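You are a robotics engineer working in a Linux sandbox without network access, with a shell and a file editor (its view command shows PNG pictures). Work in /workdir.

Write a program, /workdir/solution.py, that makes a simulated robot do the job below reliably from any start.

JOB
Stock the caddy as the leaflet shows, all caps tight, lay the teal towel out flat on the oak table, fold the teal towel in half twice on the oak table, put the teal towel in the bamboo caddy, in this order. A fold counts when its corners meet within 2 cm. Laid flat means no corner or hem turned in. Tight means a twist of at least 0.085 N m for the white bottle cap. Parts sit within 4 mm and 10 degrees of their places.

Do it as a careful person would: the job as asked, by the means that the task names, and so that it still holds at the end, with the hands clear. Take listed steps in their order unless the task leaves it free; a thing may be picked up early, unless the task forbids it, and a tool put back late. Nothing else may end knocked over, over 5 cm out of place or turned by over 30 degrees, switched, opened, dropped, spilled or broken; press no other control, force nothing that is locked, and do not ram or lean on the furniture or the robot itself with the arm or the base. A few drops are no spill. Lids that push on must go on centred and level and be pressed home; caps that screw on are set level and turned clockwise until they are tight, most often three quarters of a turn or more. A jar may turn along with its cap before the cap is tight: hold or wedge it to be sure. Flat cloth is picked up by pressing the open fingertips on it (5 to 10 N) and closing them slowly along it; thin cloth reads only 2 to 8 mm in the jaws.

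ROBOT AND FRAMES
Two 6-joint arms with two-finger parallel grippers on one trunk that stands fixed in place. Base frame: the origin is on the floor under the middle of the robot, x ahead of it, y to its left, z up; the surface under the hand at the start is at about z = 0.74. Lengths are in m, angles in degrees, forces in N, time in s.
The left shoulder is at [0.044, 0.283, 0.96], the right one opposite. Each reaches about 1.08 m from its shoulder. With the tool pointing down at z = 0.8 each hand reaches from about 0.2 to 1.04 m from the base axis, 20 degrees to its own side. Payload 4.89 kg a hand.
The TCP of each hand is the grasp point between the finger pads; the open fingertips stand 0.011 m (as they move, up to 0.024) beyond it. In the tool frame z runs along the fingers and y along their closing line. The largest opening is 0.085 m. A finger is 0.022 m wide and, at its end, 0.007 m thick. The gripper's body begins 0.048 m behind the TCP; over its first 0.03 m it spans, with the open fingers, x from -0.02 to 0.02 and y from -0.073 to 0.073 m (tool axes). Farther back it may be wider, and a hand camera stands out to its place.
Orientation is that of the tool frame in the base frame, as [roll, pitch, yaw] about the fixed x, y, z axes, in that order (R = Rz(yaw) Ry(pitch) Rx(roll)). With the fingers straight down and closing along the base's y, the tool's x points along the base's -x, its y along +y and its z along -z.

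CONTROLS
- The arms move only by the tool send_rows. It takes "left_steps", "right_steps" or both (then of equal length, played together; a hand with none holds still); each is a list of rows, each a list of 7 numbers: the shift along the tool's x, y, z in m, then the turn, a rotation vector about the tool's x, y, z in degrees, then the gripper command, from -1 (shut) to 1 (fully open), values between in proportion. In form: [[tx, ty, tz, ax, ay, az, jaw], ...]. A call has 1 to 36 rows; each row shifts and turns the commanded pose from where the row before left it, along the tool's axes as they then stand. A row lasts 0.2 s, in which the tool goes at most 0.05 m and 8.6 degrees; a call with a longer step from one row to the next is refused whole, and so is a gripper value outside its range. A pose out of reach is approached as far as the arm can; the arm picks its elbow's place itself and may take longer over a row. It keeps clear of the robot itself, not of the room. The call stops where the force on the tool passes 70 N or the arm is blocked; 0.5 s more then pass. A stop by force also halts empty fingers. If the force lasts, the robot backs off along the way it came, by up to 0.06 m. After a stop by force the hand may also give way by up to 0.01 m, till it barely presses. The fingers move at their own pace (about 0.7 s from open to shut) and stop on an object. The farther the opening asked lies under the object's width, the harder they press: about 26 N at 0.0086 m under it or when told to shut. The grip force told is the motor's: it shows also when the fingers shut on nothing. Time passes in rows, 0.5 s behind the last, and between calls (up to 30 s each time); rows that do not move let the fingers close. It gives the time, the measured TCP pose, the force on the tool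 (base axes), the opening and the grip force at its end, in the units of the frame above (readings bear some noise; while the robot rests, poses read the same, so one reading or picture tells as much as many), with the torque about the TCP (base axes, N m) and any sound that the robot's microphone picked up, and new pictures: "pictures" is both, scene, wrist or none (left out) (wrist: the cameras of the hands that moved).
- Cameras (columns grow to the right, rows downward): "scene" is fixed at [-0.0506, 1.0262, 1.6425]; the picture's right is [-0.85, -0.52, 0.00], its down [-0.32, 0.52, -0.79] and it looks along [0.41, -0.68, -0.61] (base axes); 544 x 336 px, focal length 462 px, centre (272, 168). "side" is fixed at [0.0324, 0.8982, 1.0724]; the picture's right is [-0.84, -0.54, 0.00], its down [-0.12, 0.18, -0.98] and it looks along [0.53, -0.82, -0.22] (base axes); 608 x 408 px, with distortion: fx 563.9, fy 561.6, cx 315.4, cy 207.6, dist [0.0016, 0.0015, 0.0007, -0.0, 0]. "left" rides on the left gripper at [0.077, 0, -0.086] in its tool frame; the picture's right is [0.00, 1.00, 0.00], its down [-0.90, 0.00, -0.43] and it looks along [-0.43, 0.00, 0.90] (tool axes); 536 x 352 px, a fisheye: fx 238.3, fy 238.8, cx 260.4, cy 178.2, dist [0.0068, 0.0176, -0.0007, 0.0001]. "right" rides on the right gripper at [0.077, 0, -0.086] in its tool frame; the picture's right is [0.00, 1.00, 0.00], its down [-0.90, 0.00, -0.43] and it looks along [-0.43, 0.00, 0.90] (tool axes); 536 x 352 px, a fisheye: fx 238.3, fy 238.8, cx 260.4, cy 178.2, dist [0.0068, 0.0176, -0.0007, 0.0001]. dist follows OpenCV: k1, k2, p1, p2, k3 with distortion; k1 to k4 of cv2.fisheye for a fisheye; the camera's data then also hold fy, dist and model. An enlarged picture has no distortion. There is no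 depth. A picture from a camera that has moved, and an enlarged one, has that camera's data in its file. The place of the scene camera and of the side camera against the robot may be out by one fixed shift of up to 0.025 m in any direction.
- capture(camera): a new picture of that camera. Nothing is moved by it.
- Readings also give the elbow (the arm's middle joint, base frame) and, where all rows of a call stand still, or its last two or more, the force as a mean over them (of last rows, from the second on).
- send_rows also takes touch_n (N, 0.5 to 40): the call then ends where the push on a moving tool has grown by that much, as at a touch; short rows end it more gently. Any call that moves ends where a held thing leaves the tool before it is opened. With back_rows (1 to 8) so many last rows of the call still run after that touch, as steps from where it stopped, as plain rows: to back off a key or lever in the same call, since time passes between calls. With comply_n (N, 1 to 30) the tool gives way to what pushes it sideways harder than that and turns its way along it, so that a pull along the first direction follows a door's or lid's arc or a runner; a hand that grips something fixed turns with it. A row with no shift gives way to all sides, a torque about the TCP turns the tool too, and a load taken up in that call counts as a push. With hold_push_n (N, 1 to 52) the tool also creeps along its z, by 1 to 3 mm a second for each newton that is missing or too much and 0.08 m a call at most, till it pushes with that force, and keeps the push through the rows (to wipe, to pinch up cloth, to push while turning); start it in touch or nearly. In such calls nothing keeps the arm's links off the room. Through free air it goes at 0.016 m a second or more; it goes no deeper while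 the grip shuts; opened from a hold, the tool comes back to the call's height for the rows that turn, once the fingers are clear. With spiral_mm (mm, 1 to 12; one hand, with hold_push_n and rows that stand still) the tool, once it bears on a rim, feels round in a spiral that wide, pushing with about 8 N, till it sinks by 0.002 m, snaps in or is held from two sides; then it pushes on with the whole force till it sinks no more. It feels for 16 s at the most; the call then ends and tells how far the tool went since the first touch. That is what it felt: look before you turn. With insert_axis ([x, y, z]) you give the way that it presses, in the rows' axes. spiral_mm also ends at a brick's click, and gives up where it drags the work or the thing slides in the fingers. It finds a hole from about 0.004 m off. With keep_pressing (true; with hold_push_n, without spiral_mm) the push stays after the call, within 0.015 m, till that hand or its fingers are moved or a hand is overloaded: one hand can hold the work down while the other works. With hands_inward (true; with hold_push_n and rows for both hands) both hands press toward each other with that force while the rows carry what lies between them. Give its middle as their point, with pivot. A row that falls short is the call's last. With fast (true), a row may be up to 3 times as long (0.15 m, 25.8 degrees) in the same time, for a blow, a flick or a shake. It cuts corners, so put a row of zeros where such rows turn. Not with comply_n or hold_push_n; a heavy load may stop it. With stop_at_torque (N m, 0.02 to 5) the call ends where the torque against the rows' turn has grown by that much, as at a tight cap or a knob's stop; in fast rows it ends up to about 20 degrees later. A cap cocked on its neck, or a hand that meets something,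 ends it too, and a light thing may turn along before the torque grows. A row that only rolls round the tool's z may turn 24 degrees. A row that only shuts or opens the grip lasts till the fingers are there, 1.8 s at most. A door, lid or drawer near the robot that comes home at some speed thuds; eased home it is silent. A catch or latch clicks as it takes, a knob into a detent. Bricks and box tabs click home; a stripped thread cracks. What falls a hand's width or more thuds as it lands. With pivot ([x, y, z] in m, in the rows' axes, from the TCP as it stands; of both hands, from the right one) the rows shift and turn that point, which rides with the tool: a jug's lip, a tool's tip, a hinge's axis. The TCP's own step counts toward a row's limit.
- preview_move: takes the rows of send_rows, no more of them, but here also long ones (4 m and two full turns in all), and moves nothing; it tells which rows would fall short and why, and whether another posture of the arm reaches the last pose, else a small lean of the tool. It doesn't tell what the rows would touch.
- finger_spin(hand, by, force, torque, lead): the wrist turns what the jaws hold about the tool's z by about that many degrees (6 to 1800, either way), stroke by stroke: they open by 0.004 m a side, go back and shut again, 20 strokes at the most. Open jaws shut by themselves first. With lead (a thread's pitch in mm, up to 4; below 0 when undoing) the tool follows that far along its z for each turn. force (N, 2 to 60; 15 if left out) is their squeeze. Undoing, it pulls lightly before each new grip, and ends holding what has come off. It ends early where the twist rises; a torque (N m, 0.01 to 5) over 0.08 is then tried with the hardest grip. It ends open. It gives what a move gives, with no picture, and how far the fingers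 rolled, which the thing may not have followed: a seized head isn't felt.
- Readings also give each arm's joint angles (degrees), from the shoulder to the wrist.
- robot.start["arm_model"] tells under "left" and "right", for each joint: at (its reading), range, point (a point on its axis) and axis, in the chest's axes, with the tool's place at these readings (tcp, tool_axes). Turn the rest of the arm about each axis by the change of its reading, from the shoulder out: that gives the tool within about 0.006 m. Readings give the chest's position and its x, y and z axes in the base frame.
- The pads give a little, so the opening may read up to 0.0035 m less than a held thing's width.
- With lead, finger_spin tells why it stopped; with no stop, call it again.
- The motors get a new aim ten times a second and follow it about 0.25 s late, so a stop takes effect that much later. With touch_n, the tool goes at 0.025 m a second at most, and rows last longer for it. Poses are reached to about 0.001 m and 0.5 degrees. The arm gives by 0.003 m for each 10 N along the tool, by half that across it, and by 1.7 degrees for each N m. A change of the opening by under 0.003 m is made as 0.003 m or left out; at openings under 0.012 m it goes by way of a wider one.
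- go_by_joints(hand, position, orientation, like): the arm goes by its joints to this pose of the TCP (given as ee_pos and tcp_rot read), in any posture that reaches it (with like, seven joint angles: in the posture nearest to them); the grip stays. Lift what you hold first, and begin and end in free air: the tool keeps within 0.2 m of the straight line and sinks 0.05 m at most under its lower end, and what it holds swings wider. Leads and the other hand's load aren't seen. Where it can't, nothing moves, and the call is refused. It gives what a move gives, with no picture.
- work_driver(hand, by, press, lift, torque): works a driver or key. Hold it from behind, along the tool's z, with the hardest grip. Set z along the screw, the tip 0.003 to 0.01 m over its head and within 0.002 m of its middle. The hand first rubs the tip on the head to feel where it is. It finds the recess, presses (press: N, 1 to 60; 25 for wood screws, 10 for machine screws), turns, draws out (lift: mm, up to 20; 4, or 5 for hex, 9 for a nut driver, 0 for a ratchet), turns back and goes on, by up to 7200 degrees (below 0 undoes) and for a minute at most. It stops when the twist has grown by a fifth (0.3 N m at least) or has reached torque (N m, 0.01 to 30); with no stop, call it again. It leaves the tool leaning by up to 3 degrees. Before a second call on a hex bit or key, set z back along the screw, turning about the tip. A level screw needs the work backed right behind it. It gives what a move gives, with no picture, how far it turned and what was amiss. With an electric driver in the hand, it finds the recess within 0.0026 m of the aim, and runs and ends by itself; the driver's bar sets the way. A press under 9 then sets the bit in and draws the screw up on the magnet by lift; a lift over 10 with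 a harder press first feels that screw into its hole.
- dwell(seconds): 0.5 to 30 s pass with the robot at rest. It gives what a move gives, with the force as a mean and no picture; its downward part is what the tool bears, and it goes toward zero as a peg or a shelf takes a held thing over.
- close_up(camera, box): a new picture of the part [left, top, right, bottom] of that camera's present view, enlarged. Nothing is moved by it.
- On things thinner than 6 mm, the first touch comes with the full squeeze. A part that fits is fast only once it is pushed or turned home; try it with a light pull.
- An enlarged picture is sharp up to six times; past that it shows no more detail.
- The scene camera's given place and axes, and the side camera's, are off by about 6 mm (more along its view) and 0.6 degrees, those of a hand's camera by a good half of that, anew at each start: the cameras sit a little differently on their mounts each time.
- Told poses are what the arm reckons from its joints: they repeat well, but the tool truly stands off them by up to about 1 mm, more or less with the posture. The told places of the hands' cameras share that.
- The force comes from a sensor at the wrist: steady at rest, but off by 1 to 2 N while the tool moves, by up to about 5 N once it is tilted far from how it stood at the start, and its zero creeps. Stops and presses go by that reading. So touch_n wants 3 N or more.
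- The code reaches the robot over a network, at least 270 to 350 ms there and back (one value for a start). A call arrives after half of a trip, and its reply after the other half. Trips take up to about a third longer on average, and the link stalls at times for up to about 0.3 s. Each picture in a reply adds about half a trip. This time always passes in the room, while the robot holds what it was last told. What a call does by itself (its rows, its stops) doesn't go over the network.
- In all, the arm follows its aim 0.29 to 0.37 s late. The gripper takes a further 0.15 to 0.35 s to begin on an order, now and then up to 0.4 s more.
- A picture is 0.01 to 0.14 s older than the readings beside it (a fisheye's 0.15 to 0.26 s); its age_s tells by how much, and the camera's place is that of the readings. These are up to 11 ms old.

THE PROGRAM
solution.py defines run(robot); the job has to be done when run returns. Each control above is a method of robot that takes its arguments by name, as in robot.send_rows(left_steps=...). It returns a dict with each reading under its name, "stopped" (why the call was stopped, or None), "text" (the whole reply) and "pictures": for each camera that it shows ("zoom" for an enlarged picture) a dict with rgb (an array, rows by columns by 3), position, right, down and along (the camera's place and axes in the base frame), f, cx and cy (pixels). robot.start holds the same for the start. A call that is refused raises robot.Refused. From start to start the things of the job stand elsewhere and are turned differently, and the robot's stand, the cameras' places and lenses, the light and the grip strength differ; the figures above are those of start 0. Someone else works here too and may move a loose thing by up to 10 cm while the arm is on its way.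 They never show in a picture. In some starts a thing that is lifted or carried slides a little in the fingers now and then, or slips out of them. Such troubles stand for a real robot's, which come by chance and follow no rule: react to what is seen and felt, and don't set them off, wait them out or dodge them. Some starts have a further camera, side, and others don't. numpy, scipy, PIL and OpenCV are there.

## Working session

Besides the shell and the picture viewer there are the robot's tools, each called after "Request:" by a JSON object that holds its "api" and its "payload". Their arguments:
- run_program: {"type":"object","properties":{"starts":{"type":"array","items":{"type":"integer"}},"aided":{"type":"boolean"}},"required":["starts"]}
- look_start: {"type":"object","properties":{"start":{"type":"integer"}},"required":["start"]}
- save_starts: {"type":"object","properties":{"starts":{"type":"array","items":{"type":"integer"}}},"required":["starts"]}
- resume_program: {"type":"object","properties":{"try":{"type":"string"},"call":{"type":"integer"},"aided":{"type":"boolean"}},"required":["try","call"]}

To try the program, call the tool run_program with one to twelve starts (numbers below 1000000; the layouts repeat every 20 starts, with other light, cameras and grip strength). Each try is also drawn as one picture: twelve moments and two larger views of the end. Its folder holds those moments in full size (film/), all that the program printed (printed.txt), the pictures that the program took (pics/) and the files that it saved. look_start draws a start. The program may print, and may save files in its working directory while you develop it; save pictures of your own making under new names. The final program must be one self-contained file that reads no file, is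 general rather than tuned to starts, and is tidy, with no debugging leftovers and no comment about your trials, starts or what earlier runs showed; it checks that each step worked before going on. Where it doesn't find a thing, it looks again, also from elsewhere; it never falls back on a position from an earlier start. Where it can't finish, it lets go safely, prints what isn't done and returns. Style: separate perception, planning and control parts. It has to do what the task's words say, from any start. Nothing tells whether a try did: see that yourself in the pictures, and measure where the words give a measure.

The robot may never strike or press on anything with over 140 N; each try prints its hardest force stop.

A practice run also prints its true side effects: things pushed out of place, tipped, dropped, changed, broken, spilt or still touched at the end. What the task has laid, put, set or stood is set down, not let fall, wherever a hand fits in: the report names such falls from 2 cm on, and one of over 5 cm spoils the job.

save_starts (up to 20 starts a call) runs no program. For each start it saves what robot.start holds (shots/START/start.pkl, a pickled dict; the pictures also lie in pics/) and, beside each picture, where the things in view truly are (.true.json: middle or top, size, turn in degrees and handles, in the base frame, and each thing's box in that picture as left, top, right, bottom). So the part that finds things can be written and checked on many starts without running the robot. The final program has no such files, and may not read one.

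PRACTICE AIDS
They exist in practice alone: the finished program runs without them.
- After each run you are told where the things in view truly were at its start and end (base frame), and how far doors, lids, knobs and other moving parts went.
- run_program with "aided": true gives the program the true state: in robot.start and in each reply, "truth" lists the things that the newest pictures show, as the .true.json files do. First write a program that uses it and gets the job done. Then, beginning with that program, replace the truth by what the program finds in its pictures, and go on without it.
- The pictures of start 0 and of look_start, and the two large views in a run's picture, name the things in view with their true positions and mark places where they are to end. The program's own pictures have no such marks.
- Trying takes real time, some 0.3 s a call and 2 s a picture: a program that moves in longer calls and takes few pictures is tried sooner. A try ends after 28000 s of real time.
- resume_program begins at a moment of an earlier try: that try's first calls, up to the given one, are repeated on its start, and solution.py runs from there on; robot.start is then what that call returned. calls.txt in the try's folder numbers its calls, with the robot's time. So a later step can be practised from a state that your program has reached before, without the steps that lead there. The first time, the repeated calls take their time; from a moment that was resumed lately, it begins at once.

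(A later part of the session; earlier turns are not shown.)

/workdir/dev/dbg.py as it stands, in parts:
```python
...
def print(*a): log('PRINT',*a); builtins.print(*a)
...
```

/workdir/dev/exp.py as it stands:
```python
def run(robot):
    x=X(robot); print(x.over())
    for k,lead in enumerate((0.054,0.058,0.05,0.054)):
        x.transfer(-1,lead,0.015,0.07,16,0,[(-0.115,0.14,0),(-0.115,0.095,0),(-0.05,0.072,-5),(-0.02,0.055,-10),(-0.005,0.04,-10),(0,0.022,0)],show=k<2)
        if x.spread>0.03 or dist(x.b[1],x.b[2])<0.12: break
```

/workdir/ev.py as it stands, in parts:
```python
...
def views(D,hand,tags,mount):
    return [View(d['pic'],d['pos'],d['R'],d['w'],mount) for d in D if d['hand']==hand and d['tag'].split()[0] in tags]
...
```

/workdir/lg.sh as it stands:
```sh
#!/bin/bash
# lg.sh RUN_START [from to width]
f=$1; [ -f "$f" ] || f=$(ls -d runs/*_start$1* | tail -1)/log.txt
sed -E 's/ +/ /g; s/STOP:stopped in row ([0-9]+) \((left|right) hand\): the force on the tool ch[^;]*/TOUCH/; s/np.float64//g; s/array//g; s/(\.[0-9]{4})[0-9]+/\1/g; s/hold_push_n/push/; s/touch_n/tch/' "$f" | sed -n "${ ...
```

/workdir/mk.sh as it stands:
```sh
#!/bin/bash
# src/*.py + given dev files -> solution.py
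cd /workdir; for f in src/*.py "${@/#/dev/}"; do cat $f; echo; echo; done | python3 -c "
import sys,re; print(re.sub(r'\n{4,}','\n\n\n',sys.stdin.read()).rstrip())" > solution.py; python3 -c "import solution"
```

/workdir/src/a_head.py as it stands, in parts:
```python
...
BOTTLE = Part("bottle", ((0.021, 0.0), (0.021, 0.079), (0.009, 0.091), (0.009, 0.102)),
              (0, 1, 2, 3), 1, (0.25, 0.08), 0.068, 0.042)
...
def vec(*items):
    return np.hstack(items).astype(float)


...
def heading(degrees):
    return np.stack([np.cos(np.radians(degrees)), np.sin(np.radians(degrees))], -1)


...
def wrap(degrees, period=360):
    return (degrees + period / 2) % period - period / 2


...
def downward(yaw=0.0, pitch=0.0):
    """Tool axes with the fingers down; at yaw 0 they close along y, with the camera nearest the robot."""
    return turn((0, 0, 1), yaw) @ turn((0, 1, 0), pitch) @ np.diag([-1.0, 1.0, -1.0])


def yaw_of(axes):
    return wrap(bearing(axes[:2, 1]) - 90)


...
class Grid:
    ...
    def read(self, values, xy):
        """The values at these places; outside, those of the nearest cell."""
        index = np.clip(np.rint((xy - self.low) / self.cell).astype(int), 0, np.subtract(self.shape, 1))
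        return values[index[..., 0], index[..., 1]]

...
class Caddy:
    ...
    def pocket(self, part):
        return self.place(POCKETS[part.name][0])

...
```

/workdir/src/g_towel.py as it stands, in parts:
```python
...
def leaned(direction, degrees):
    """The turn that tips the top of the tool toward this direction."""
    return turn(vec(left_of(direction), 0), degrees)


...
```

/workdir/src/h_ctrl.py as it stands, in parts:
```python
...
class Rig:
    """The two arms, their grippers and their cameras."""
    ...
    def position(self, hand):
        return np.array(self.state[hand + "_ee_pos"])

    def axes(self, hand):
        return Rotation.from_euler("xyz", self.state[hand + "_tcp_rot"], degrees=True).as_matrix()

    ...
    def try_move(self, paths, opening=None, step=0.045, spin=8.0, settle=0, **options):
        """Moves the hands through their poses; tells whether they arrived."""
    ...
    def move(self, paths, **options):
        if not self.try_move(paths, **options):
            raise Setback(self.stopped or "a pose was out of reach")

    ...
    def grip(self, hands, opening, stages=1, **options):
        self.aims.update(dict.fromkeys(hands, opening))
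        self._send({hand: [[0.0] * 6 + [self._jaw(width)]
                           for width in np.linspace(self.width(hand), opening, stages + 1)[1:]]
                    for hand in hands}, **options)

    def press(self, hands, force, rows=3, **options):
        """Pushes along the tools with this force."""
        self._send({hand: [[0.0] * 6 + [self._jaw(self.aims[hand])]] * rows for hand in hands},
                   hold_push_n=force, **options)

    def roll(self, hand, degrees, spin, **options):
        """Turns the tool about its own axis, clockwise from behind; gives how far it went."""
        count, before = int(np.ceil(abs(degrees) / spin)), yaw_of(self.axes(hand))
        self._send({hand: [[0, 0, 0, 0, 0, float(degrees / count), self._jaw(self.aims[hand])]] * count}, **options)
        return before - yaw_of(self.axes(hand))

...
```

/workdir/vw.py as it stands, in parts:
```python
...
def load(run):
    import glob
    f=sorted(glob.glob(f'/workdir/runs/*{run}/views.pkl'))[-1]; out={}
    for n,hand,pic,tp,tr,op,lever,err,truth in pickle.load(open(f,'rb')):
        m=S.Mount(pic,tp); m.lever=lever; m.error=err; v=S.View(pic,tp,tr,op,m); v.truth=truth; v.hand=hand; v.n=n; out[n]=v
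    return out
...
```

```bash
cd /workdir && cat runs/048_*/printed.txt | cut -c1-200; ls runs | tail -15
```

```text
spread 13 [[-9,8,7],[-9,6,12],[1,-1,18]] box [143,149,146,143] r0.013
   pinched w0.0172 tip z 11 corners(across,along,z over table) [[-48,70,3],[-56,78,11],[-57,76,17],[-37,66,24]]
   hang tip z 196 corners(across,along,z over table) [[-51,-1,117],[-58,16,119],[-65,29,135],[-52,34,151]]
   low tip z 22 corners(across,along,z over table) [[-54,63,3],[-61,70,9],[-66,68,15],[-52,59,22]]
   down tip z 14 corners(across,along,z over table) [[-52,67,3],[-60,74,10],[-65,72,16],[-47,62,22]]
   open tip z 6 corners(across,along,z over table) [[-47,95,3],[-54,104,10],[-55,104,15],[-43,92,21]]
spread 17 [[-6,8,6],[-8,9,12],[4,-4,18]] box [146,151,141,141] r0.013 w0.0172 off [0,3] turn -2
   pinched w0.0179 tip z 12 corners(across,along,z over table) [[-48,62,3],[-54,69,12],[-55,69,18],[-40,56,23]]
   hang tip z 196 corners(across,along,z over table) [[-51,3,123],[-61,18,133],[-63,41,149],[-50,35,162]]
   low tip z 22 corners(across,along,z over table) [[-55,51,3],[-63,57,9],[-66,58,15],[-50,49,22]]
   down tip z 17 corners(across,along,z over table) [[-54,54,3],[-63,60,10],[-64,61,16],[-48,50,22]]
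   open tip z 5 corners(across,along,z over table) [[-54,81,3],[-61,88,10],[-59,91,16],[-48,78,22]]
spread 18 [[-7,7,7],[-5,10,12],[6,-4,18]] box [146,151,142,139] r0.013 w0.0179 off [-1,-2] turn 1
spread 18 [[-5,5,6],[-3,10,12],[7,-5,18]] box [147,147,142,140] r0.014 w0.0164 off [0,4] turn -5
spread 19 [[-4,6,7],[-2,11,12],[9,-5,18]] box [146,136,144,139] r0.015 w0.0175 off [-2,5] turn 1
038_start32
038_start33
038_start34
038_start37
038_start39
039_start29
040_start29
041_start29
042_start29
043_start29
044_start29
045_start29
046_start29
047_start29
048_start29
```

```bash
cd /workdir && for s in 30 27; do echo == $s; ./lg.sh runs/038_start$s/log.txt 1 999 200 | awk '/== screw_on/{f=1} f{print} /== spread|== pull|SPOT/{if(f)exit}' | grep -v "look\|CADDY\|PART\|HOLD\|GRASP" | sed -n '8,48p'; done
```

```text
== 30
130 t246 l [0.7272 0.1915 0.903 ] y0 F[-0.2, 0.5, -0.3] T-0.01 w0.0248 g23.2 
132 t249 l [0.6812 0.1904 0.9028] y0 F[0.8, 0.7, -0.7] T0.0 w0.0248 g22.3 
133 t251 l [0.6816 0.1904 0.8733] y0 F[0.6, -0.5, -0.2] T0.01 w0.0248 g22.7 tch=4 
134 t253 l [0.6817 0.1902 0.8715] y0 F[-1.1, -0.2, 10.7] T0.0 w0.0248 g22.7 push=8 
135 t258 l [0.6817 0.1899 0.8705] y-125 F[0.3, 1.4, 6.7] T0.02 w0.0248 g22.7 push=8 stop_at_torque=0.06 
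136 t261 l [0.6817 0.1899 0.8705] y-125 F[-0.1, 0.6, 0.3] T-0.01 w0.0391 g0.0 
137 t262 l [0.6817 0.1899 0.8705] y-125 F[-0.2, 0.4, 0.2] T-0.01 w0.0391 g0.1 
138 t269 l [0.6841 0.1913 0.8743] y110 F[0.2, 0.9, -0.3] T-0.02 w0.0391 g0.1 
139 t270 l [0.6841 0.1904 0.8706] y110 F[0.4, 0.3, 0.3] T0.01 w0.0391 g0.1 
140 t272 l [0.6842 0.1904 0.8708] y110 F[0.4, 0.2, 1.3] T0.0 w0.0244 g22.8 
141 t279 l [0.6842 0.1908 0.8687] y-120 F[1.3, 0.7, 6.2] T0.02 w0.0244 g23.1 push=8 stop_at_torque=0.06 
142 t281 l [0.6841 0.1908 0.8687] y-120 F[-0.1, 0.0, -0.3] T-0.01 w0.0396 g0.0 
143 t288 l [0.684 0.191 0.8709] y110 F[-0.3, 0.7, -0.4] T0.0 w0.0396 g0.1 
144 t289 l [0.6839 0.1903 0.8751] y110 F[0.0, 0.7, -0.1] T-0.02 w0.0396 g0.0 
145 t291 l [0.6839 0.1912 0.869 ] y110 F[-0.2, -0.2, -0.1] T0.0 w0.0396 g0.0 
146 t292 l [0.684 0.1912 0.869 ] y110 F[0.1, 0.0, 0.1] T-0.01 w0.0248 g23.1 
147 t300 l [0.6841 0.1903 0.8676] y-94 F[-0.6, 0.9, -0.1] T-0.02 w0.0248 g22.6 push=8 stop_at_torque=0.06 STOP:stopped in row 28 (left hand): the torque grew by the amount asked; the commanded pose is
148 t302 l [0.6842 0.1903 0.8676] y-94 F[-0.5, 1.2, -0.5] T-0.01 w0.0389 g0.1 
149 t308 l [0.6843 0.1905 0.8741] y100 F[-0.6, -0.1, -0.2] T-0.03 w0.0389 g0.0 
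150 t309 l [0.6842 0.1907 0.8688] y100 F[-0.2, 0.6, 0.0] T0.0 w0.0389 g0.1 
151 t311 l [0.6843 0.1908 0.8689] y100 F[0.2, 0.5, 0.3] T-0.01 w0.0248 g22.5 
152 t312 l [0.6847 0.1906 0.8654] y100 F[-1.4, 1.6, 14.9] T0.06 w0.0248 g23.3 push=20 
153 t318 l [0.6845 0.1903 0.8593] y70 F[-0.9, 0.2, 1.3] T-0.01 w0.0248 g23.0 push=20 stop_at_torque=0.14 STOP:stopped in row 17 (left hand): the torque grew by the amount asked; the commanded pose is 
154 t320 l [0.6845 0.1903 0.8593] y70 F[-0.2, 0.4, -0.1] T0.0 w0.0389 g0.2 
155 t321 l [0.6843 0.191 0.8752] y100 F[0.3, 1.1, -0.6] T0.0 w0.0389 g0.0 
156 t323 l [0.6834 0.1909 0.8684] y100 F[0.6, 0.2, -0.2] T-0.01 w0.0389 g0.1 
157 t324 l [0.6834 0.1909 0.8683] y100 F[0.7, 0.6, 0.0] T-0.01 w0.0248 g23.0 
158 t326 l [0.6847 0.1908 0.865 ] y100 F[-0.9, 1.2, 14.8] T-0.04 w0.0248 g22.5 push=20 
159 t328 l [0.6846 0.1901 0.8596] y89 F[-0.3, 1.5, 1.8] T-0.01 w0.0244 g22.9 push=20 stop_at_torque=0.14 STOP:stopped in row 8 (left hand): the torque grew by the amount asked; the commanded pose is n
160 t330 l [0.6845 0.1901 0.8596] y89 F[0.3, 0.9, 0.2] T0.01 w0.0391 g0.0 
161 t332 l [0.6843 0.1909 0.8752] y100 F[0.3, 0.5, -0.2] T-0.01 w0.0391 g0.1 
162 t333 l [0.6832 0.1908 0.8689] y100 F[0.1, 0.9, 0.3] T-0.01 w0.0391 g0.1 
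163 t335 l [0.6832 0.1908 0.8689] y100 F[0.1, 0.8, 0.6] T-0.01 w0.0248 g22.6 
164 t336 l [0.6846 0.1907 0.8655] y100 F[-1.5, 1.4, 14.9] T-0.02 w0.0248 g22.8 push=22 
165 t339 l [0.6844 0.1903 0.8594] y89 F[-0.2, 1.0, 1.2] T0.0 w0.0244 g22.4 push=22 stop_at_torque=0.14 STOP:stopped in row 8 (left hand): the torque grew by the amount asked; the commanded pose is now
166 t341 l [0.6852 0.1905 0.8587] y89 F[0.4, 1.0, 0.1] T0.01 w0.0396 g0.1 
167 t342 l [0.6837 0.1904 0.8755] y100 F[0.5, 0.1, -0.8] T-0.02 w0.0396 g0.1 
168 t344 l [0.6836 0.1908 0.8691] y100 F[0.5, 0.4, 0.6] T0.01 w0.0396 g0.1 
169 t345 l [0.6836 0.1908 0.869 ] y100 F[0.8, 0.3, 0.5] T0.01 w0.0248 g22.9 
170 t347 l [0.6845 0.1908 0.8666] y100 F[-0.9, 1.0, 14.2] T-0.01 w0.0248 g23.0 push=22 
171 t349 l [0.6847 0.1907 0.8591] y89 F[-0.2, 0.5, 2.3] T0.0 w0.0244 g22.5 push=22 stop_at_torque=0.14 STOP:stopped in row 8 (left hand): the torque grew by the amount asked; the commanded pose is now
== 27
161 t283 l [0.5773 0.1906 0.9015] y0 F[-0.4, 0.4, 0.5] T-0.02 w0.0244 g21.0 
163 t285 l [0.5325 0.1911 0.9012] y0 F[-0.5, 0.0, 0.1] T-0.03 w0.0244 g20.8 
164 t288 l [0.5323 0.1907 0.8724] y0 F[-1.0, 0.5, -0.3] T-0.02 w0.0244 g20.6 tch=4 
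165 t289 l [0.5327 0.1908 0.8712] y0 F[-1.7, 2.2, 10.9] T-0.03 w0.0244 g20.5 push=8 
166 t294 l [0.5322 0.1907 0.8704] y-125 F[0.2, 0.4, 7.9] T-0.01 w0.0244 g21.3 push=8 stop_at_torque=0.06 
167 t296 l [0.532 0.1906 0.8704] y-125 F[-1.3, 0.3, 0.5] T-0.03 w0.0388 g0.1 
168 t297 l [0.532 0.1906 0.8704] y-125 F[-1.3, 0.2, 0.5] T-0.03 w0.0388 g0.1 
169 t304 l [0.5342 0.1906 0.8752] y110 F[-0.6, 0.2, -0.1] T-0.05 w0.0388 g0.1 
170 t305 l [0.5338 0.1902 0.8707] y110 F[-0.9, 0.2, 1.6] T-0.03 w0.0388 g0.1 
171 t307 l [0.5337 0.1902 0.8707] y110 F[-1.1, 0.0, 1.6] T-0.03 w0.0248 g21.0 
172 t315 l [0.5348 0.1903 0.8685] y-120 F[-1.4, 2.0, 7.9] T0.0 w0.0248 g19.9 push=8 stop_at_torque=0.06 
173 t317 l [0.5349 0.1903 0.8686] y-120 F[-1.3, 0.4, 0.4] T-0.02 w0.0392 g0.1 
174 t324 l [0.5339 0.1902 0.8711] y110 F[-1.4, 0.3, 0.1] T-0.04 w0.0392 g0.0 
175 t325 l [0.5338 0.1903 0.8756] y110 F[-1.2, 0.1, 0.5] T-0.05 w0.0392 g0.0 
176 t327 l [0.5342 0.1904 0.8684] y110 F[-1.0, 0.4, 1.1] T-0.02 w0.0388 g0.0 
177 t328 l [0.5342 0.1904 0.8684] y110 F[-1.0, 0.6, 1.3] T-0.02 w0.0248 g20.9 
178 t336 l [0.5346 0.1906 0.867 ] y-65 F[-0.4, -0.4, 0.7] T-0.03 w0.0248 g20.8 push=8 stop_at_torque=0.06 STOP:stopped in row 24 (left hand): the torque grew by the amount asked; the commanded pose is
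179 t338 l [0.5347 0.1905 0.8671] y-64 F[-1.1, -0.2, 0.3] T-0.04 w0.0388 g0.1 
180 t343 l [0.5344 0.1905 0.8748] y100 F[-1.3, 0.0, -0.2] T-0.05 w0.0388 g0.0 
181 t344 l [0.5344 0.1907 0.8687] y100 F[-0.9, 0.3, 0.9] T-0.04 w0.0388 g0.1 
182 t346 l [0.5344 0.1907 0.8687] y100 F[-1.4, 0.1, 0.8] T-0.03 w0.0248 g20.6 
183 t348 l [0.5348 0.1903 0.867 ] y100 F[-2.6, 0.4, 17.0] T-0.07 w0.0248 g20.9 push=20 
184 t351 l [0.535 0.1901 0.8643] y84 F[-1.3, 0.1, 2.7] T-0.03 w0.0244 g20.4 push=20 stop_at_torque=0.14 STOP:stopped in row 9 (left hand): the torque grew by the amount asked; the commanded pose is no
 CAPREL 164.0 -155.0 [0.84, 0.858]
186 t353 l [0.5351 0.1902 0.8643] y84 F[-1.0, 0.3, 0.8] T-0.02 w0.0396 g0.1 
187 t355 l [0.5348 0.1901 0.9095] y84 F[-1.9, -0.2, 0.1] T-0.04 w0.0396 g0.1 
188 t357 l [0.5348 0.19 0.9096] y84 F[-1.7, -0.1, -0.3] T-0.04 w0.0 g17.2 
189 t358 l [0.5324 0.1922 0.9041] y84 F[-1.0, 0.2, 0.9] T-0.03 w0.0 g17.1 
190 t360 l [0.5328 0.1911 0.8824] y84 F[-1.6, 0.9, 2.2] T-0.02 w0.0 g17.2 tch=4 TOUCH; the commanded pose now li
191 t362 l [0.5328 0.1911 0.8824] y84 F[-2.1, 1.4, 5.5] T-0.03 w0.0 g10.9 push=5 
192 t363 l [0.5323 0.1905 0.9184] y84 F[-1.1, 0.6, 0.2] T-0.05 w0.0 g16.4 
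 PROUD 0.0004
 SPOT [ 0.5 -0.23]
```

```bash
cd /workdir && ls runs/038_start30 && python3 - <<'E'
import pickle,solution
V=pickle.load(open('runs/038_start27/views.pkl','rb'))
for v in V:
    if v[0]==185:
        for t in v[-1]:
            if 'bottle' in t['name']: print(t)
E
for d in runs/038_start*; do echo $d $(grep -E "push(_n)?=20" $d/log.txt | sed -E 's/ +/ /g' | awk '{for(i=1;i<=NF;i++) if($i ~ /^0\.8[56]/ || $i ~ /^y/ || $i ~ /^g[0-9]/ || $i ~ /\]$/ && $i !~ /^0/) printf "%s ",$i; printf "| "}' | cut -c1-90) $(grep CAPREL $d/log.txt); done; sed -n 146,152p runs/038_start30/calls.txt
```

```text
calls.txt
film
film.png
log.txt
pics
printed.txt
solution.py
views.pkl
{'name': 'micellar water bottle', 'centre': [0.535, 0.19, 0.801], 'size': [0.042, 0.042, 0.102], 'yaw': 164.0, 'tilt': 0, 'foot_top_z': [0.75, 0.852]}
{'name': 'white bottle cap', 'centre': [0.535, 0.19, 0.849], 'size': [0.025, 0.025, 0.018], 'yaw': 9.0, 'tilt': 0, 'foot_top_z': [0.84, 0.858]}
runs/038_start20 0.8674] y100 21.6] g31.7 | 0.8637] y75 g32.0 | CAPREL 172.0 -135.0 [0.84, 0.858]
runs/038_start21 0.8688] y100 24.4] g42.8 | 0.8688] y81 2.0] g43.1 | CAPREL -117.0 -6.0 [0.84, 0.858]
runs/038_start24 0.8681] y100 23.2] g36.9 | 0.868 ] y79 g37.0 | CAPREL 121.0 66.0 [0.84, 0.858]
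runs/038_start25 0.869 ] y100 19.8] g30.3 | 0.8681] y71 3.2] g29.9 | CAPREL -12.0 132.0 [0.84, 0.858]
runs/038_start27 0.867 ] y100 17.0] g20.9 | 0.8643] y84 2.7] g20.4 | CAPREL 164.0 -155.0 [0.84, 0.858]
runs/038_start29 0.8683] y100 24.6] g43.6 | 0.8683] y82 2.4] g44.0 | CAPREL 32.0 133.0 [0.84, 0.858]
runs/038_start30 0.8654] y100 14.9] g23.3 | 0.8593] y70 1.3] g23.0 | 0.865 ] y100 14.8] g22.5 | 0.8596] y89
runs/038_start32 0.8678] y100 21.6] g41.7 | 0.8677] y88 g42.0 | CAPREL -151.0 -86.0 [0.84, 0.858]
runs/038_start33 0.8684] y100 19.4] g38.7 | 0.8684] y84 2.1] g38.5 | CAPREL 148.0 -67.0 [0.84, 0.858]
runs/038_start34 0.868 ] y100 24.0] g41.7 | 0.8681] y94 1.6] g41.5 | CAPREL 97.0 -146.0 [0.84, 0.858]
runs/038_start37 0.8691] y100 21.2] g32.8 | 0.8675] y77 g32.9 | CAPREL 160.0 131.0 [0.84, 0.858]
runs/038_start39 0.8686] y100 22.2] g33.7 | 0.8686] y78 1.9] g33.4 | CAPREL 21.0 59.0 [0.84, 0.858]
146 292.4 s send_rows
147 300.3 s send_rows
148 302.1 s send_rows
149 307.7 s send_rows
150 309.2 s send_rows
151 310.8 s send_rows
152 312.3 s send_rows
```

```bash
cd /workdir && cp dev/exp.py dev/exp048.py && cat > dev/expc.py <<'E'
def run(robot):
    rig=Rig(robot); H='left'
    def tr():
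        rep=robot.capture(camera=H); rig.state.update(rep); T={t['name']:t for t in rep['truth']}
        return T
    T=tr(); cad=T['bamboo caddy']; caddy=Caddy(np.array(cad['centre'][:2]),cad['yaw']+90); print(cad['centre'],cad['yaw'],caddy.pocket(BOTTLE))
    mid=vec(0.6841,0.1908); gz=0.8685
    def st():
        T=tr(); b,c=T['micellar water bottle'],T['white bottle cap']; return 'bot %d rel %d tilt %s %s cad %s'%(b['yaw'],wrap(c['yaw']-b['yaw']),b['tilt'],b['centre'][:2],T['bamboo caddy']['centre'][:2])
    def regrip(yaw):
        rig.grip([H],0.039); rig.move({H:[(vec(mid,gz+0.007),downward(yaw))]},step=0.01,spin=8.5); rig.move({H:[(vec(mid,gz),None)]},settle=1); rig.grip([H],0.0)
    def rd(): return 'z%.4f y%.0f F%s T%s %s'%(rig.position(H)[2],yaw_of(rig.axes(H)),rig.state['left_ft_force'],rig.state['left_wrist_torque'],'STOP' if rig.stopped else '')
    print(st())
    corner=caddy.yaw+45
    def trial(P,delta,torque,tilt=0,deg=30):
        d=heading(corner+180); yaw=wrap(corner+90+15,180)
        regrip(yaw)
        if delta:
            R=leaned(d,tilt); rig.try_move({H:[(rig.position(H)+vec(delta*d,0),R@rig.axes(H))]},step=0.004,spin=3)
        rig.press([H],P,rows=2); a=rd()
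        rig.roll(H,deg,2,hold_push_n=P,stop_at_torque=torque); b=rd()
        print('P',P,'d',delta,'tilt',tilt,'T',torque,'|',a,'|',b,'|',st())
        if delta: rig.try_move({H:[(vec(mid,max(rig.position(H)[2],0.864)),downward(yaw_of(rig.axes(H))))]},step=0.004,spin=3)
    trial(8,0,0.14); trial(11,0,0.14); trial(11,0,0.10); trial(13,0,0.14); trial(13,0,0.10)
    trial(8,0.005,0.14); trial(10,0.008,0.14); trial(10,0.012,0.14); trial(10,0.012,0.2)
E
./mk.sh expc.py && echo ok
```

```text
ok
```

Request:
{"api": "resume_program", "payload": {"try": "038_start30", "call": 148, "aided": true}}

```text
start 30: the program ran to its end; ended at 446 s after 78 calls; force stops 0; side effects: spa cap is still touched; picture: runs/049_start30/film.png
truly, at the start (base frame, m): micellar water bottle middle [0.477, 0.394, 0.791], turned -102.0 degrees; cotton pad jar middle [0.715, -0.067, 0.773], turned -40.0 degrees; face brush middle [0.787, 0.24, 0.787], turned 161.0 degrees; white bottle cap middle [0.631, 0.264, 0.749], turned 10.0 degrees; bamboo jar lid middle [0.547, 0.319, 0.747], turned -6.0 degrees; brush cover middle [0.766, 0.176, 0.753], turned -117.0 degrees; teal towel middle [0.674, -0.472, 0.761], its own corners [[0.691, -0.409, 0.743], [0.708, -0.527, 0.743], [0.641, -0.582, 0.796], [0.631, -0.37, 0.743]], 35% lying open; oak table top [0.738, -0.02, 0.74], turned -90.0 degrees; bamboo caddy top [0.538, 0.125, 0.75], turned -90.0 degrees; bamboo caddy middle [0.578, 0.125, 0.756], turned -90.0 degrees; dust cover middle [0.703, 0.495, 0.745], turned -90.0 degrees; purple colour pan middle [0.623, 0.495, 0.745], turned -90.0 degrees; orange colour pan middle [0.543, 0.495, 0.745], turned -90.0 degrees; leaflet middle [0.953, 0.094, 0.873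], turned -93.0 degrees; dust cover middle [0.703, 0.57, 0.745], turned -90.0 degrees; pink colour pan middle [0.623, 0.57, 0.745], turned -90.0 degrees
truly, at the end (base frame, m): micellar water bottle middle [0.682, 0.19, 0.801], turned 119.0 degrees; cotton pad jar middle [0.683, 0.125, 0.783], turned -131.0 degrees; face brush middle [0.684, 0.055, 0.797], turned 161.0 degrees; white bottle cap middle [0.682, 0.19, 0.849], turned 51.0 degrees; bamboo jar lid middle [0.683, 0.125, 0.815], turned -98.0 degrees; brush cover middle [0.684, 0.055, 0.839], turned -154.0 degrees; teal towel middle [0.674, -0.472, 0.761], its own corners [[0.691, -0.409, 0.743], [0.708, -0.527, 0.743], [0.641, -0.582, 0.796], [0.631, -0.37, 0.743]], 35% lying open; oak table top [0.738, -0.02, 0.74], turned -90.0 degrees; bamboo caddy top [0.538, 0.125, 0.75], turned -90.0 degrees; bamboo caddy middle [0.578, 0.125, 0.756], turned -90.0 degrees; leaflet middle [0.953, 0.094, 0.873], turned -93.0 degrees; dust cover middle [0.703, 0.495, 0.745], turned -90.0 degrees; purple colour pan middle [0.623, 0.495, 0.745], turned -90.0 degrees; orange colour pan middle [0.543, 0.495, 0.745], turned -90.0 degrees; cream pot middle [0.508, -0.69, 0.785], turned -90.0 degrees; dust cover middle [0.468, 0.495, 0.745], turned -90.0 degrees
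[0.578, 0.125, 0.756] -90.0 [0.683 0.191]
bot -51 rel -55 tilt 0 [0.684, 0.191] cad [0.578, 0.125]
P 8 d 0 tilt 0 T 0.14 | z0.8688 y-30 F[-2.2, 1.6, 13.3] T[-0.04, 0.03, -0.01]  | z0.8684 y-60 F[-2.1, 0.6, 8.4] T[0.01, 0.08, 0.08]  | bot -76 rel -59 tilt 0 [0.685, 0.192] cad [0.578, 0.125]
P 11 d 0 tilt 0 T 0.14 | z0.8685 y-30 F[-1.0, 2.4, 13.9] T[-0.04, 0.11, 0.02]  | z0.8683 y-60 F[-1.1, 1.8, 12.4] T[0.01, -0.02, 0.09]  | bot -101 rel -64 tilt 0 [0.685, 0.192] cad [0.578, 0.125]
P 11 d 0 tilt 0 T 0.1 | z0.8680 y-30 F[-0.9, 1.6, 14.0] T[0.0, 0.08, 0.08]  | z0.8674 y-60 F[0.6, 1.1, 9.9] T[-0.08, -0.03, 0.06]  | bot -131 rel -64 tilt 0 [0.685, 0.191] cad [0.578, 0.125]
P 13 d 0 tilt 0 T 0.14 | z0.8660 y-30 F[-2.1, 1.7, 13.4] T[-0.19, 0.12, 0.02]  | z0.8618 y-59 F[-0.2, 0.1, 12.0] T[-0.14, 0.07, 0.08]  | bot -145 rel -64 tilt 0 [0.685, 0.191] cad [0.578, 0.125]
P 13 d 0 tilt 0 T 0.1 | z0.8687 y-30 F[-2.5, 2.5, 16.9] T[-0.05, 0.15, 0.01]  | z0.8687 y-32 F[0.1, 0.4, 0.9] T[-0.12, 0.02, -0.03] STOP | bot -146 rel -65 tilt 0 [0.685, 0.191] cad [0.578, 0.125]
P 8 d 0.005 tilt 0 T 0.14 | z0.8686 y-30 F[0.7, 3.7, 13.1] T[0.07, 0.06, -0.01]  | z0.8688 y-60 F[2.5, 4.5, 9.0] T[0.13, -0.14, 0.11]  | bot -176 rel -64 tilt 1 [0.683, 0.189] cad [0.578, 0.125]
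P 10 d 0.008 tilt 0 T 0.14 | z0.8694 y-30 F[0.9, 5.0, 10.1] T[0.1, -0.09, 0.03]  | z0.8694 y-60 F[2.6, 4.6, 11.5] T[0.1, -0.17, 0.07]  | bot 156 rel -67 tilt 3 [0.683, 0.188] cad [0.578, 0.125]
P 10 d 0.012 tilt 0 T 0.14 | z0.8706 y-30 F[3.0, 4.5, 9.0] T[0.32, -0.08, 0.01]  | z0.8706 y-33 F[0.2, 1.3, 1.1] T[-0.04, 0.0, -0.01] STOP | bot 152 rel -68 tilt 5 [0.681, 0.187] cad [0.578, 0.125]
P 10 d 0.012 tilt 0 T 0.2 | z0.8693 y-30 F[1.9, 5.1, 11.0] T[0.21, -0.15, 0.05]  | z0.8694 y-60 F[2.7, 3.7, 9.2] T[0.2, -0.42, 0.07]  | bot 120 rel -68 tilt 5 [0.681, 0.187] cad [0.578, 0.125]
```

```bash
cd /workdir && python3 - <<'E'
s=open('dev/expc.py').read()
s=s[:s.index('    corner=caddy.yaw+45')]+'''
    def pose(d,th,yaw):
        R=leaned(d,th); piv=vec(mid+0.021*d,0.75); p=piv+R@(vec(mid,gz)-piv)
        return p-vec(0.0022*d*min(th/10,1),0),R@downward(yaw)
    def jam(d,yaw,ths,P,torque):
        regrip(yaw)
        for th in ths:
            rig.try_move({H:[pose(d,th,yaw)]},step=0.004,spin=3,settle=2); print('  th',th,rd(),st())
        if P: rig.press([H],P,rows=2)
        a=rd()
        rig.roll(H,30,2,stop_at_torque=torque,**(dict(hold_push_n=P) if P else {})); b=rd()
        print('P',P,'T',torque,'|',a,'|',b,'|',st())
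        rig.try_move({H:[(vec(mid,gz),downward(yaw_of(rig.axes(H))))]},step=0.004,spin=3); print('  back',rd(),st())
    d=-caddy.axes[0]
    jam(d,caddy.yaw+105,(6,9),8,0.16)
    jam(d,caddy.yaw+105,(10,11),8,0.16)
    jam(d,caddy.yaw+105,(12,13),8,0.16)
    jam(d,caddy.yaw+105,(14,15),8,0.16)
'''
open('dev/expc.py','w').write(s)
E
./mk.sh expc.py && echo ok
```

```text
ok
```

Request:
{"api": "resume_program", "payload": {"try": "038_start30", "call": 148, "aided": true}}

```text
start 30: the program ran to its end; ended at 402 s after 57 calls; force stops 0; side effects: spa cap is still touched; picture: runs/050_start30/film.png
truly, at the start (base frame, m): micellar water bottle middle [0.477, 0.394, 0.791], turned -102.0 degrees; cotton pad jar middle [0.715, -0.067, 0.773], turned -40.0 degrees; face brush middle [0.787, 0.24, 0.787], turned 161.0 degrees; white bottle cap middle [0.631, 0.264, 0.749], turned 10.0 degrees; bamboo jar lid middle [0.547, 0.319, 0.747], turned -6.0 degrees; brush cover middle [0.766, 0.176, 0.753], turned -117.0 degrees; teal towel middle [0.674, -0.472, 0.761], its own corners [[0.691, -0.409, 0.743], [0.708, -0.527, 0.743], [0.641, -0.582, 0.796], [0.631, -0.37, 0.743]], 35% lying open; oak table top [0.738, -0.02, 0.74], turned -90.0 degrees; bamboo caddy top [0.538, 0.125, 0.75], turned -90.0 degrees; bamboo caddy middle [0.578, 0.125, 0.756], turned -90.0 degrees; dust cover middle [0.703, 0.495, 0.745], turned -90.0 degrees; purple colour pan middle [0.623, 0.495, 0.745], turned -90.0 degrees; orange colour pan middle [0.543, 0.495, 0.745], turned -90.0 degrees; leaflet middle [0.953, 0.094, 0.873], turned -93.0 degrees; dust cover middle [0.703, 0.57, 0.745], turned -90.0 degrees; pink colour pan middle [0.623,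 0.57, 0.745], turned -90.0 degrees
truly, at the end (base frame, m): micellar water bottle middle [0.684, 0.189, 0.803], turned -136.0 degrees; cotton pad jar middle [0.683, 0.125, 0.783], turned -131.0 degrees; face brush middle [0.684, 0.055, 0.797], turned 161.0 degrees; white bottle cap middle [0.684, 0.189, 0.851], turned 152.0 degrees; bamboo jar lid middle [0.683, 0.125, 0.815], turned -98.0 degrees; brush cover middle [0.684, 0.055, 0.839], turned -154.0 degrees; teal towel middle [0.674, -0.472, 0.761], its own corners [[0.691, -0.409, 0.743], [0.708, -0.527, 0.743], [0.641, -0.582, 0.796], [0.631, -0.37, 0.743]], 35% lying open; oak table top [0.738, -0.02, 0.74], turned -90.0 degrees; bamboo caddy top [0.538, 0.125, 0.75], turned -90.0 degrees; bamboo caddy middle [0.578, 0.125, 0.756], turned -90.0 degrees; leaflet middle [0.953, 0.094, 0.873], turned -93.0 degrees; dust cover middle [0.703, 0.495, 0.745], turned -90.0 degrees; purple colour pan middle [0.623, 0.495, 0.745], turned -90.0 degrees; orange colour pan middle [0.543, 0.495, 0.745], turned -90.0 degrees; cream pot middle [0.508, -0.69, 0.785], turned -90.0 degrees; dust cover middle [0.468, 0.495, 0.745], turned -90.0 degrees
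[0.578, 0.125, 0.756] -90.0 [0.683 0.191]
bot -51 rel -55 tilt 0 [0.684, 0.191] cad [0.578, 0.125]
  th 6 z0.8704 y105 F[-1.1, 0.5, 0.2] T[-0.1, 0.13, -0.03]  bot -52 rel -55 tilt 6 [0.68, 0.191] cad [0.578, 0.125]
  th 9 z0.8704 y105 F[-0.6, 1.0, 2.6] T[-0.12, 0.24, -0.02]  bot -51 rel -55 tilt 9 [0.677, 0.191] cad [0.578, 0.125]
P 8 T 0.16 | z0.8703 y105 F[-1.0, 1.6, 6.2] T[-0.16, 0.3, -0.01]  | z0.8702 y75 F[-0.3, 1.4, 7.5] T[-0.16, -0.01, 0.04]  | bot -79 rel -58 tilt 8 [0.678, 0.19] cad [0.578, 0.125]
  back z0.8687 y75 F[0.5, -0.7, 7.8] T[-0.16, -0.17, 0.0]  bot -80 rel -58 tilt 1 [0.685, 0.191] cad [0.578, 0.125]
  th 10 z0.8702 y105 F[0.9, 0.6, -0.7] T[-0.07, 0.03, -0.02]  bot -79 rel -58 tilt 9 [0.676, 0.189] cad [0.578, 0.125]
  th 11 z0.8702 y105 F[-0.5, 0.6, -1.0] T[-0.09, 0.18, -0.03]  bot -80 rel -57 tilt 10 [0.676, 0.189] cad [0.578, 0.125]
P 8 T 0.16 | z0.8698 y105 F[-1.3, 1.0, 10.4] T[-0.12, 0.16, -0.04]  | z0.8697 y75 F[0.6, 0.2, 8.0] T[-0.11, 0.16, 0.03]  | bot -107 rel -61 tilt 10 [0.677, 0.19] cad [0.578, 0.125]
  back z0.8678 y75 F[1.9, 0.1, 8.1] T[-0.1, -0.01, 0.02]  bot -107 rel -61 tilt 0 [0.684, 0.19] cad [0.578, 0.125]
  th 12 z0.8704 y105 F[0.4, 0.6, 0.1] T[-0.11, 0.19, -0.01]  bot -107 rel -62 tilt 12 [0.675, 0.19] cad [0.578, 0.125]
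  th 13 z0.8703 y105 F[-0.3, 0.4, 0.0] T[-0.24, 0.12, -0.05]  bot -107 rel -62 tilt 12 [0.675, 0.19] cad [0.578, 0.125]
P 8 T 0.16 | z0.8699 y106 F[-1.7, 1.0, 9.6] T[-0.12, 0.1, -0.02]  | z0.8698 y75 F[-0.5, 0.3, 6.7] T[-0.2, -0.08, 0.02]  | bot -135 rel -64 tilt 12 [0.675, 0.19] cad [0.578, 0.125]
  back z0.8683 y75 F[1.6, -1.0, 7.0] T[-0.15, -0.07, -0.01]  bot -137 rel -62 tilt 0 [0.684, 0.19] cad [0.578, 0.125]
  th 14 z0.8698 y105 F[3.1, 0.4, -1.1] T[-0.01, -0.07, -0.02]  bot -135 rel -65 tilt 14 [0.674, 0.189] cad [0.578, 0.125]
  th 15 z0.8698 y106 F[3.4, 0.9, -2.1] T[-0.11, -0.17, 0.01]  bot -135 rel -65 tilt 15 [0.673, 0.189] cad [0.578, 0.125]
P 8 T 0.16 | z0.8693 y106 F[-1.6, 1.0, 11.5] T[-0.08, 0.03, -0.01]  | z0.8677 y81 F[0.9, 1.6, 1.0] T[-0.08, -0.05, -0.12] STOP | bot -135 rel -73 tilt 15 [0.673, 0.189] cad [0.578, 0.125]
  back z0.8684 y81 F[0.5, 1.1, -0.2] T[-0.17, 0.08, 0.0]  bot -136 rel -72 tilt 1 [0.684, 0.19] cad [0.578, 0.125]
```

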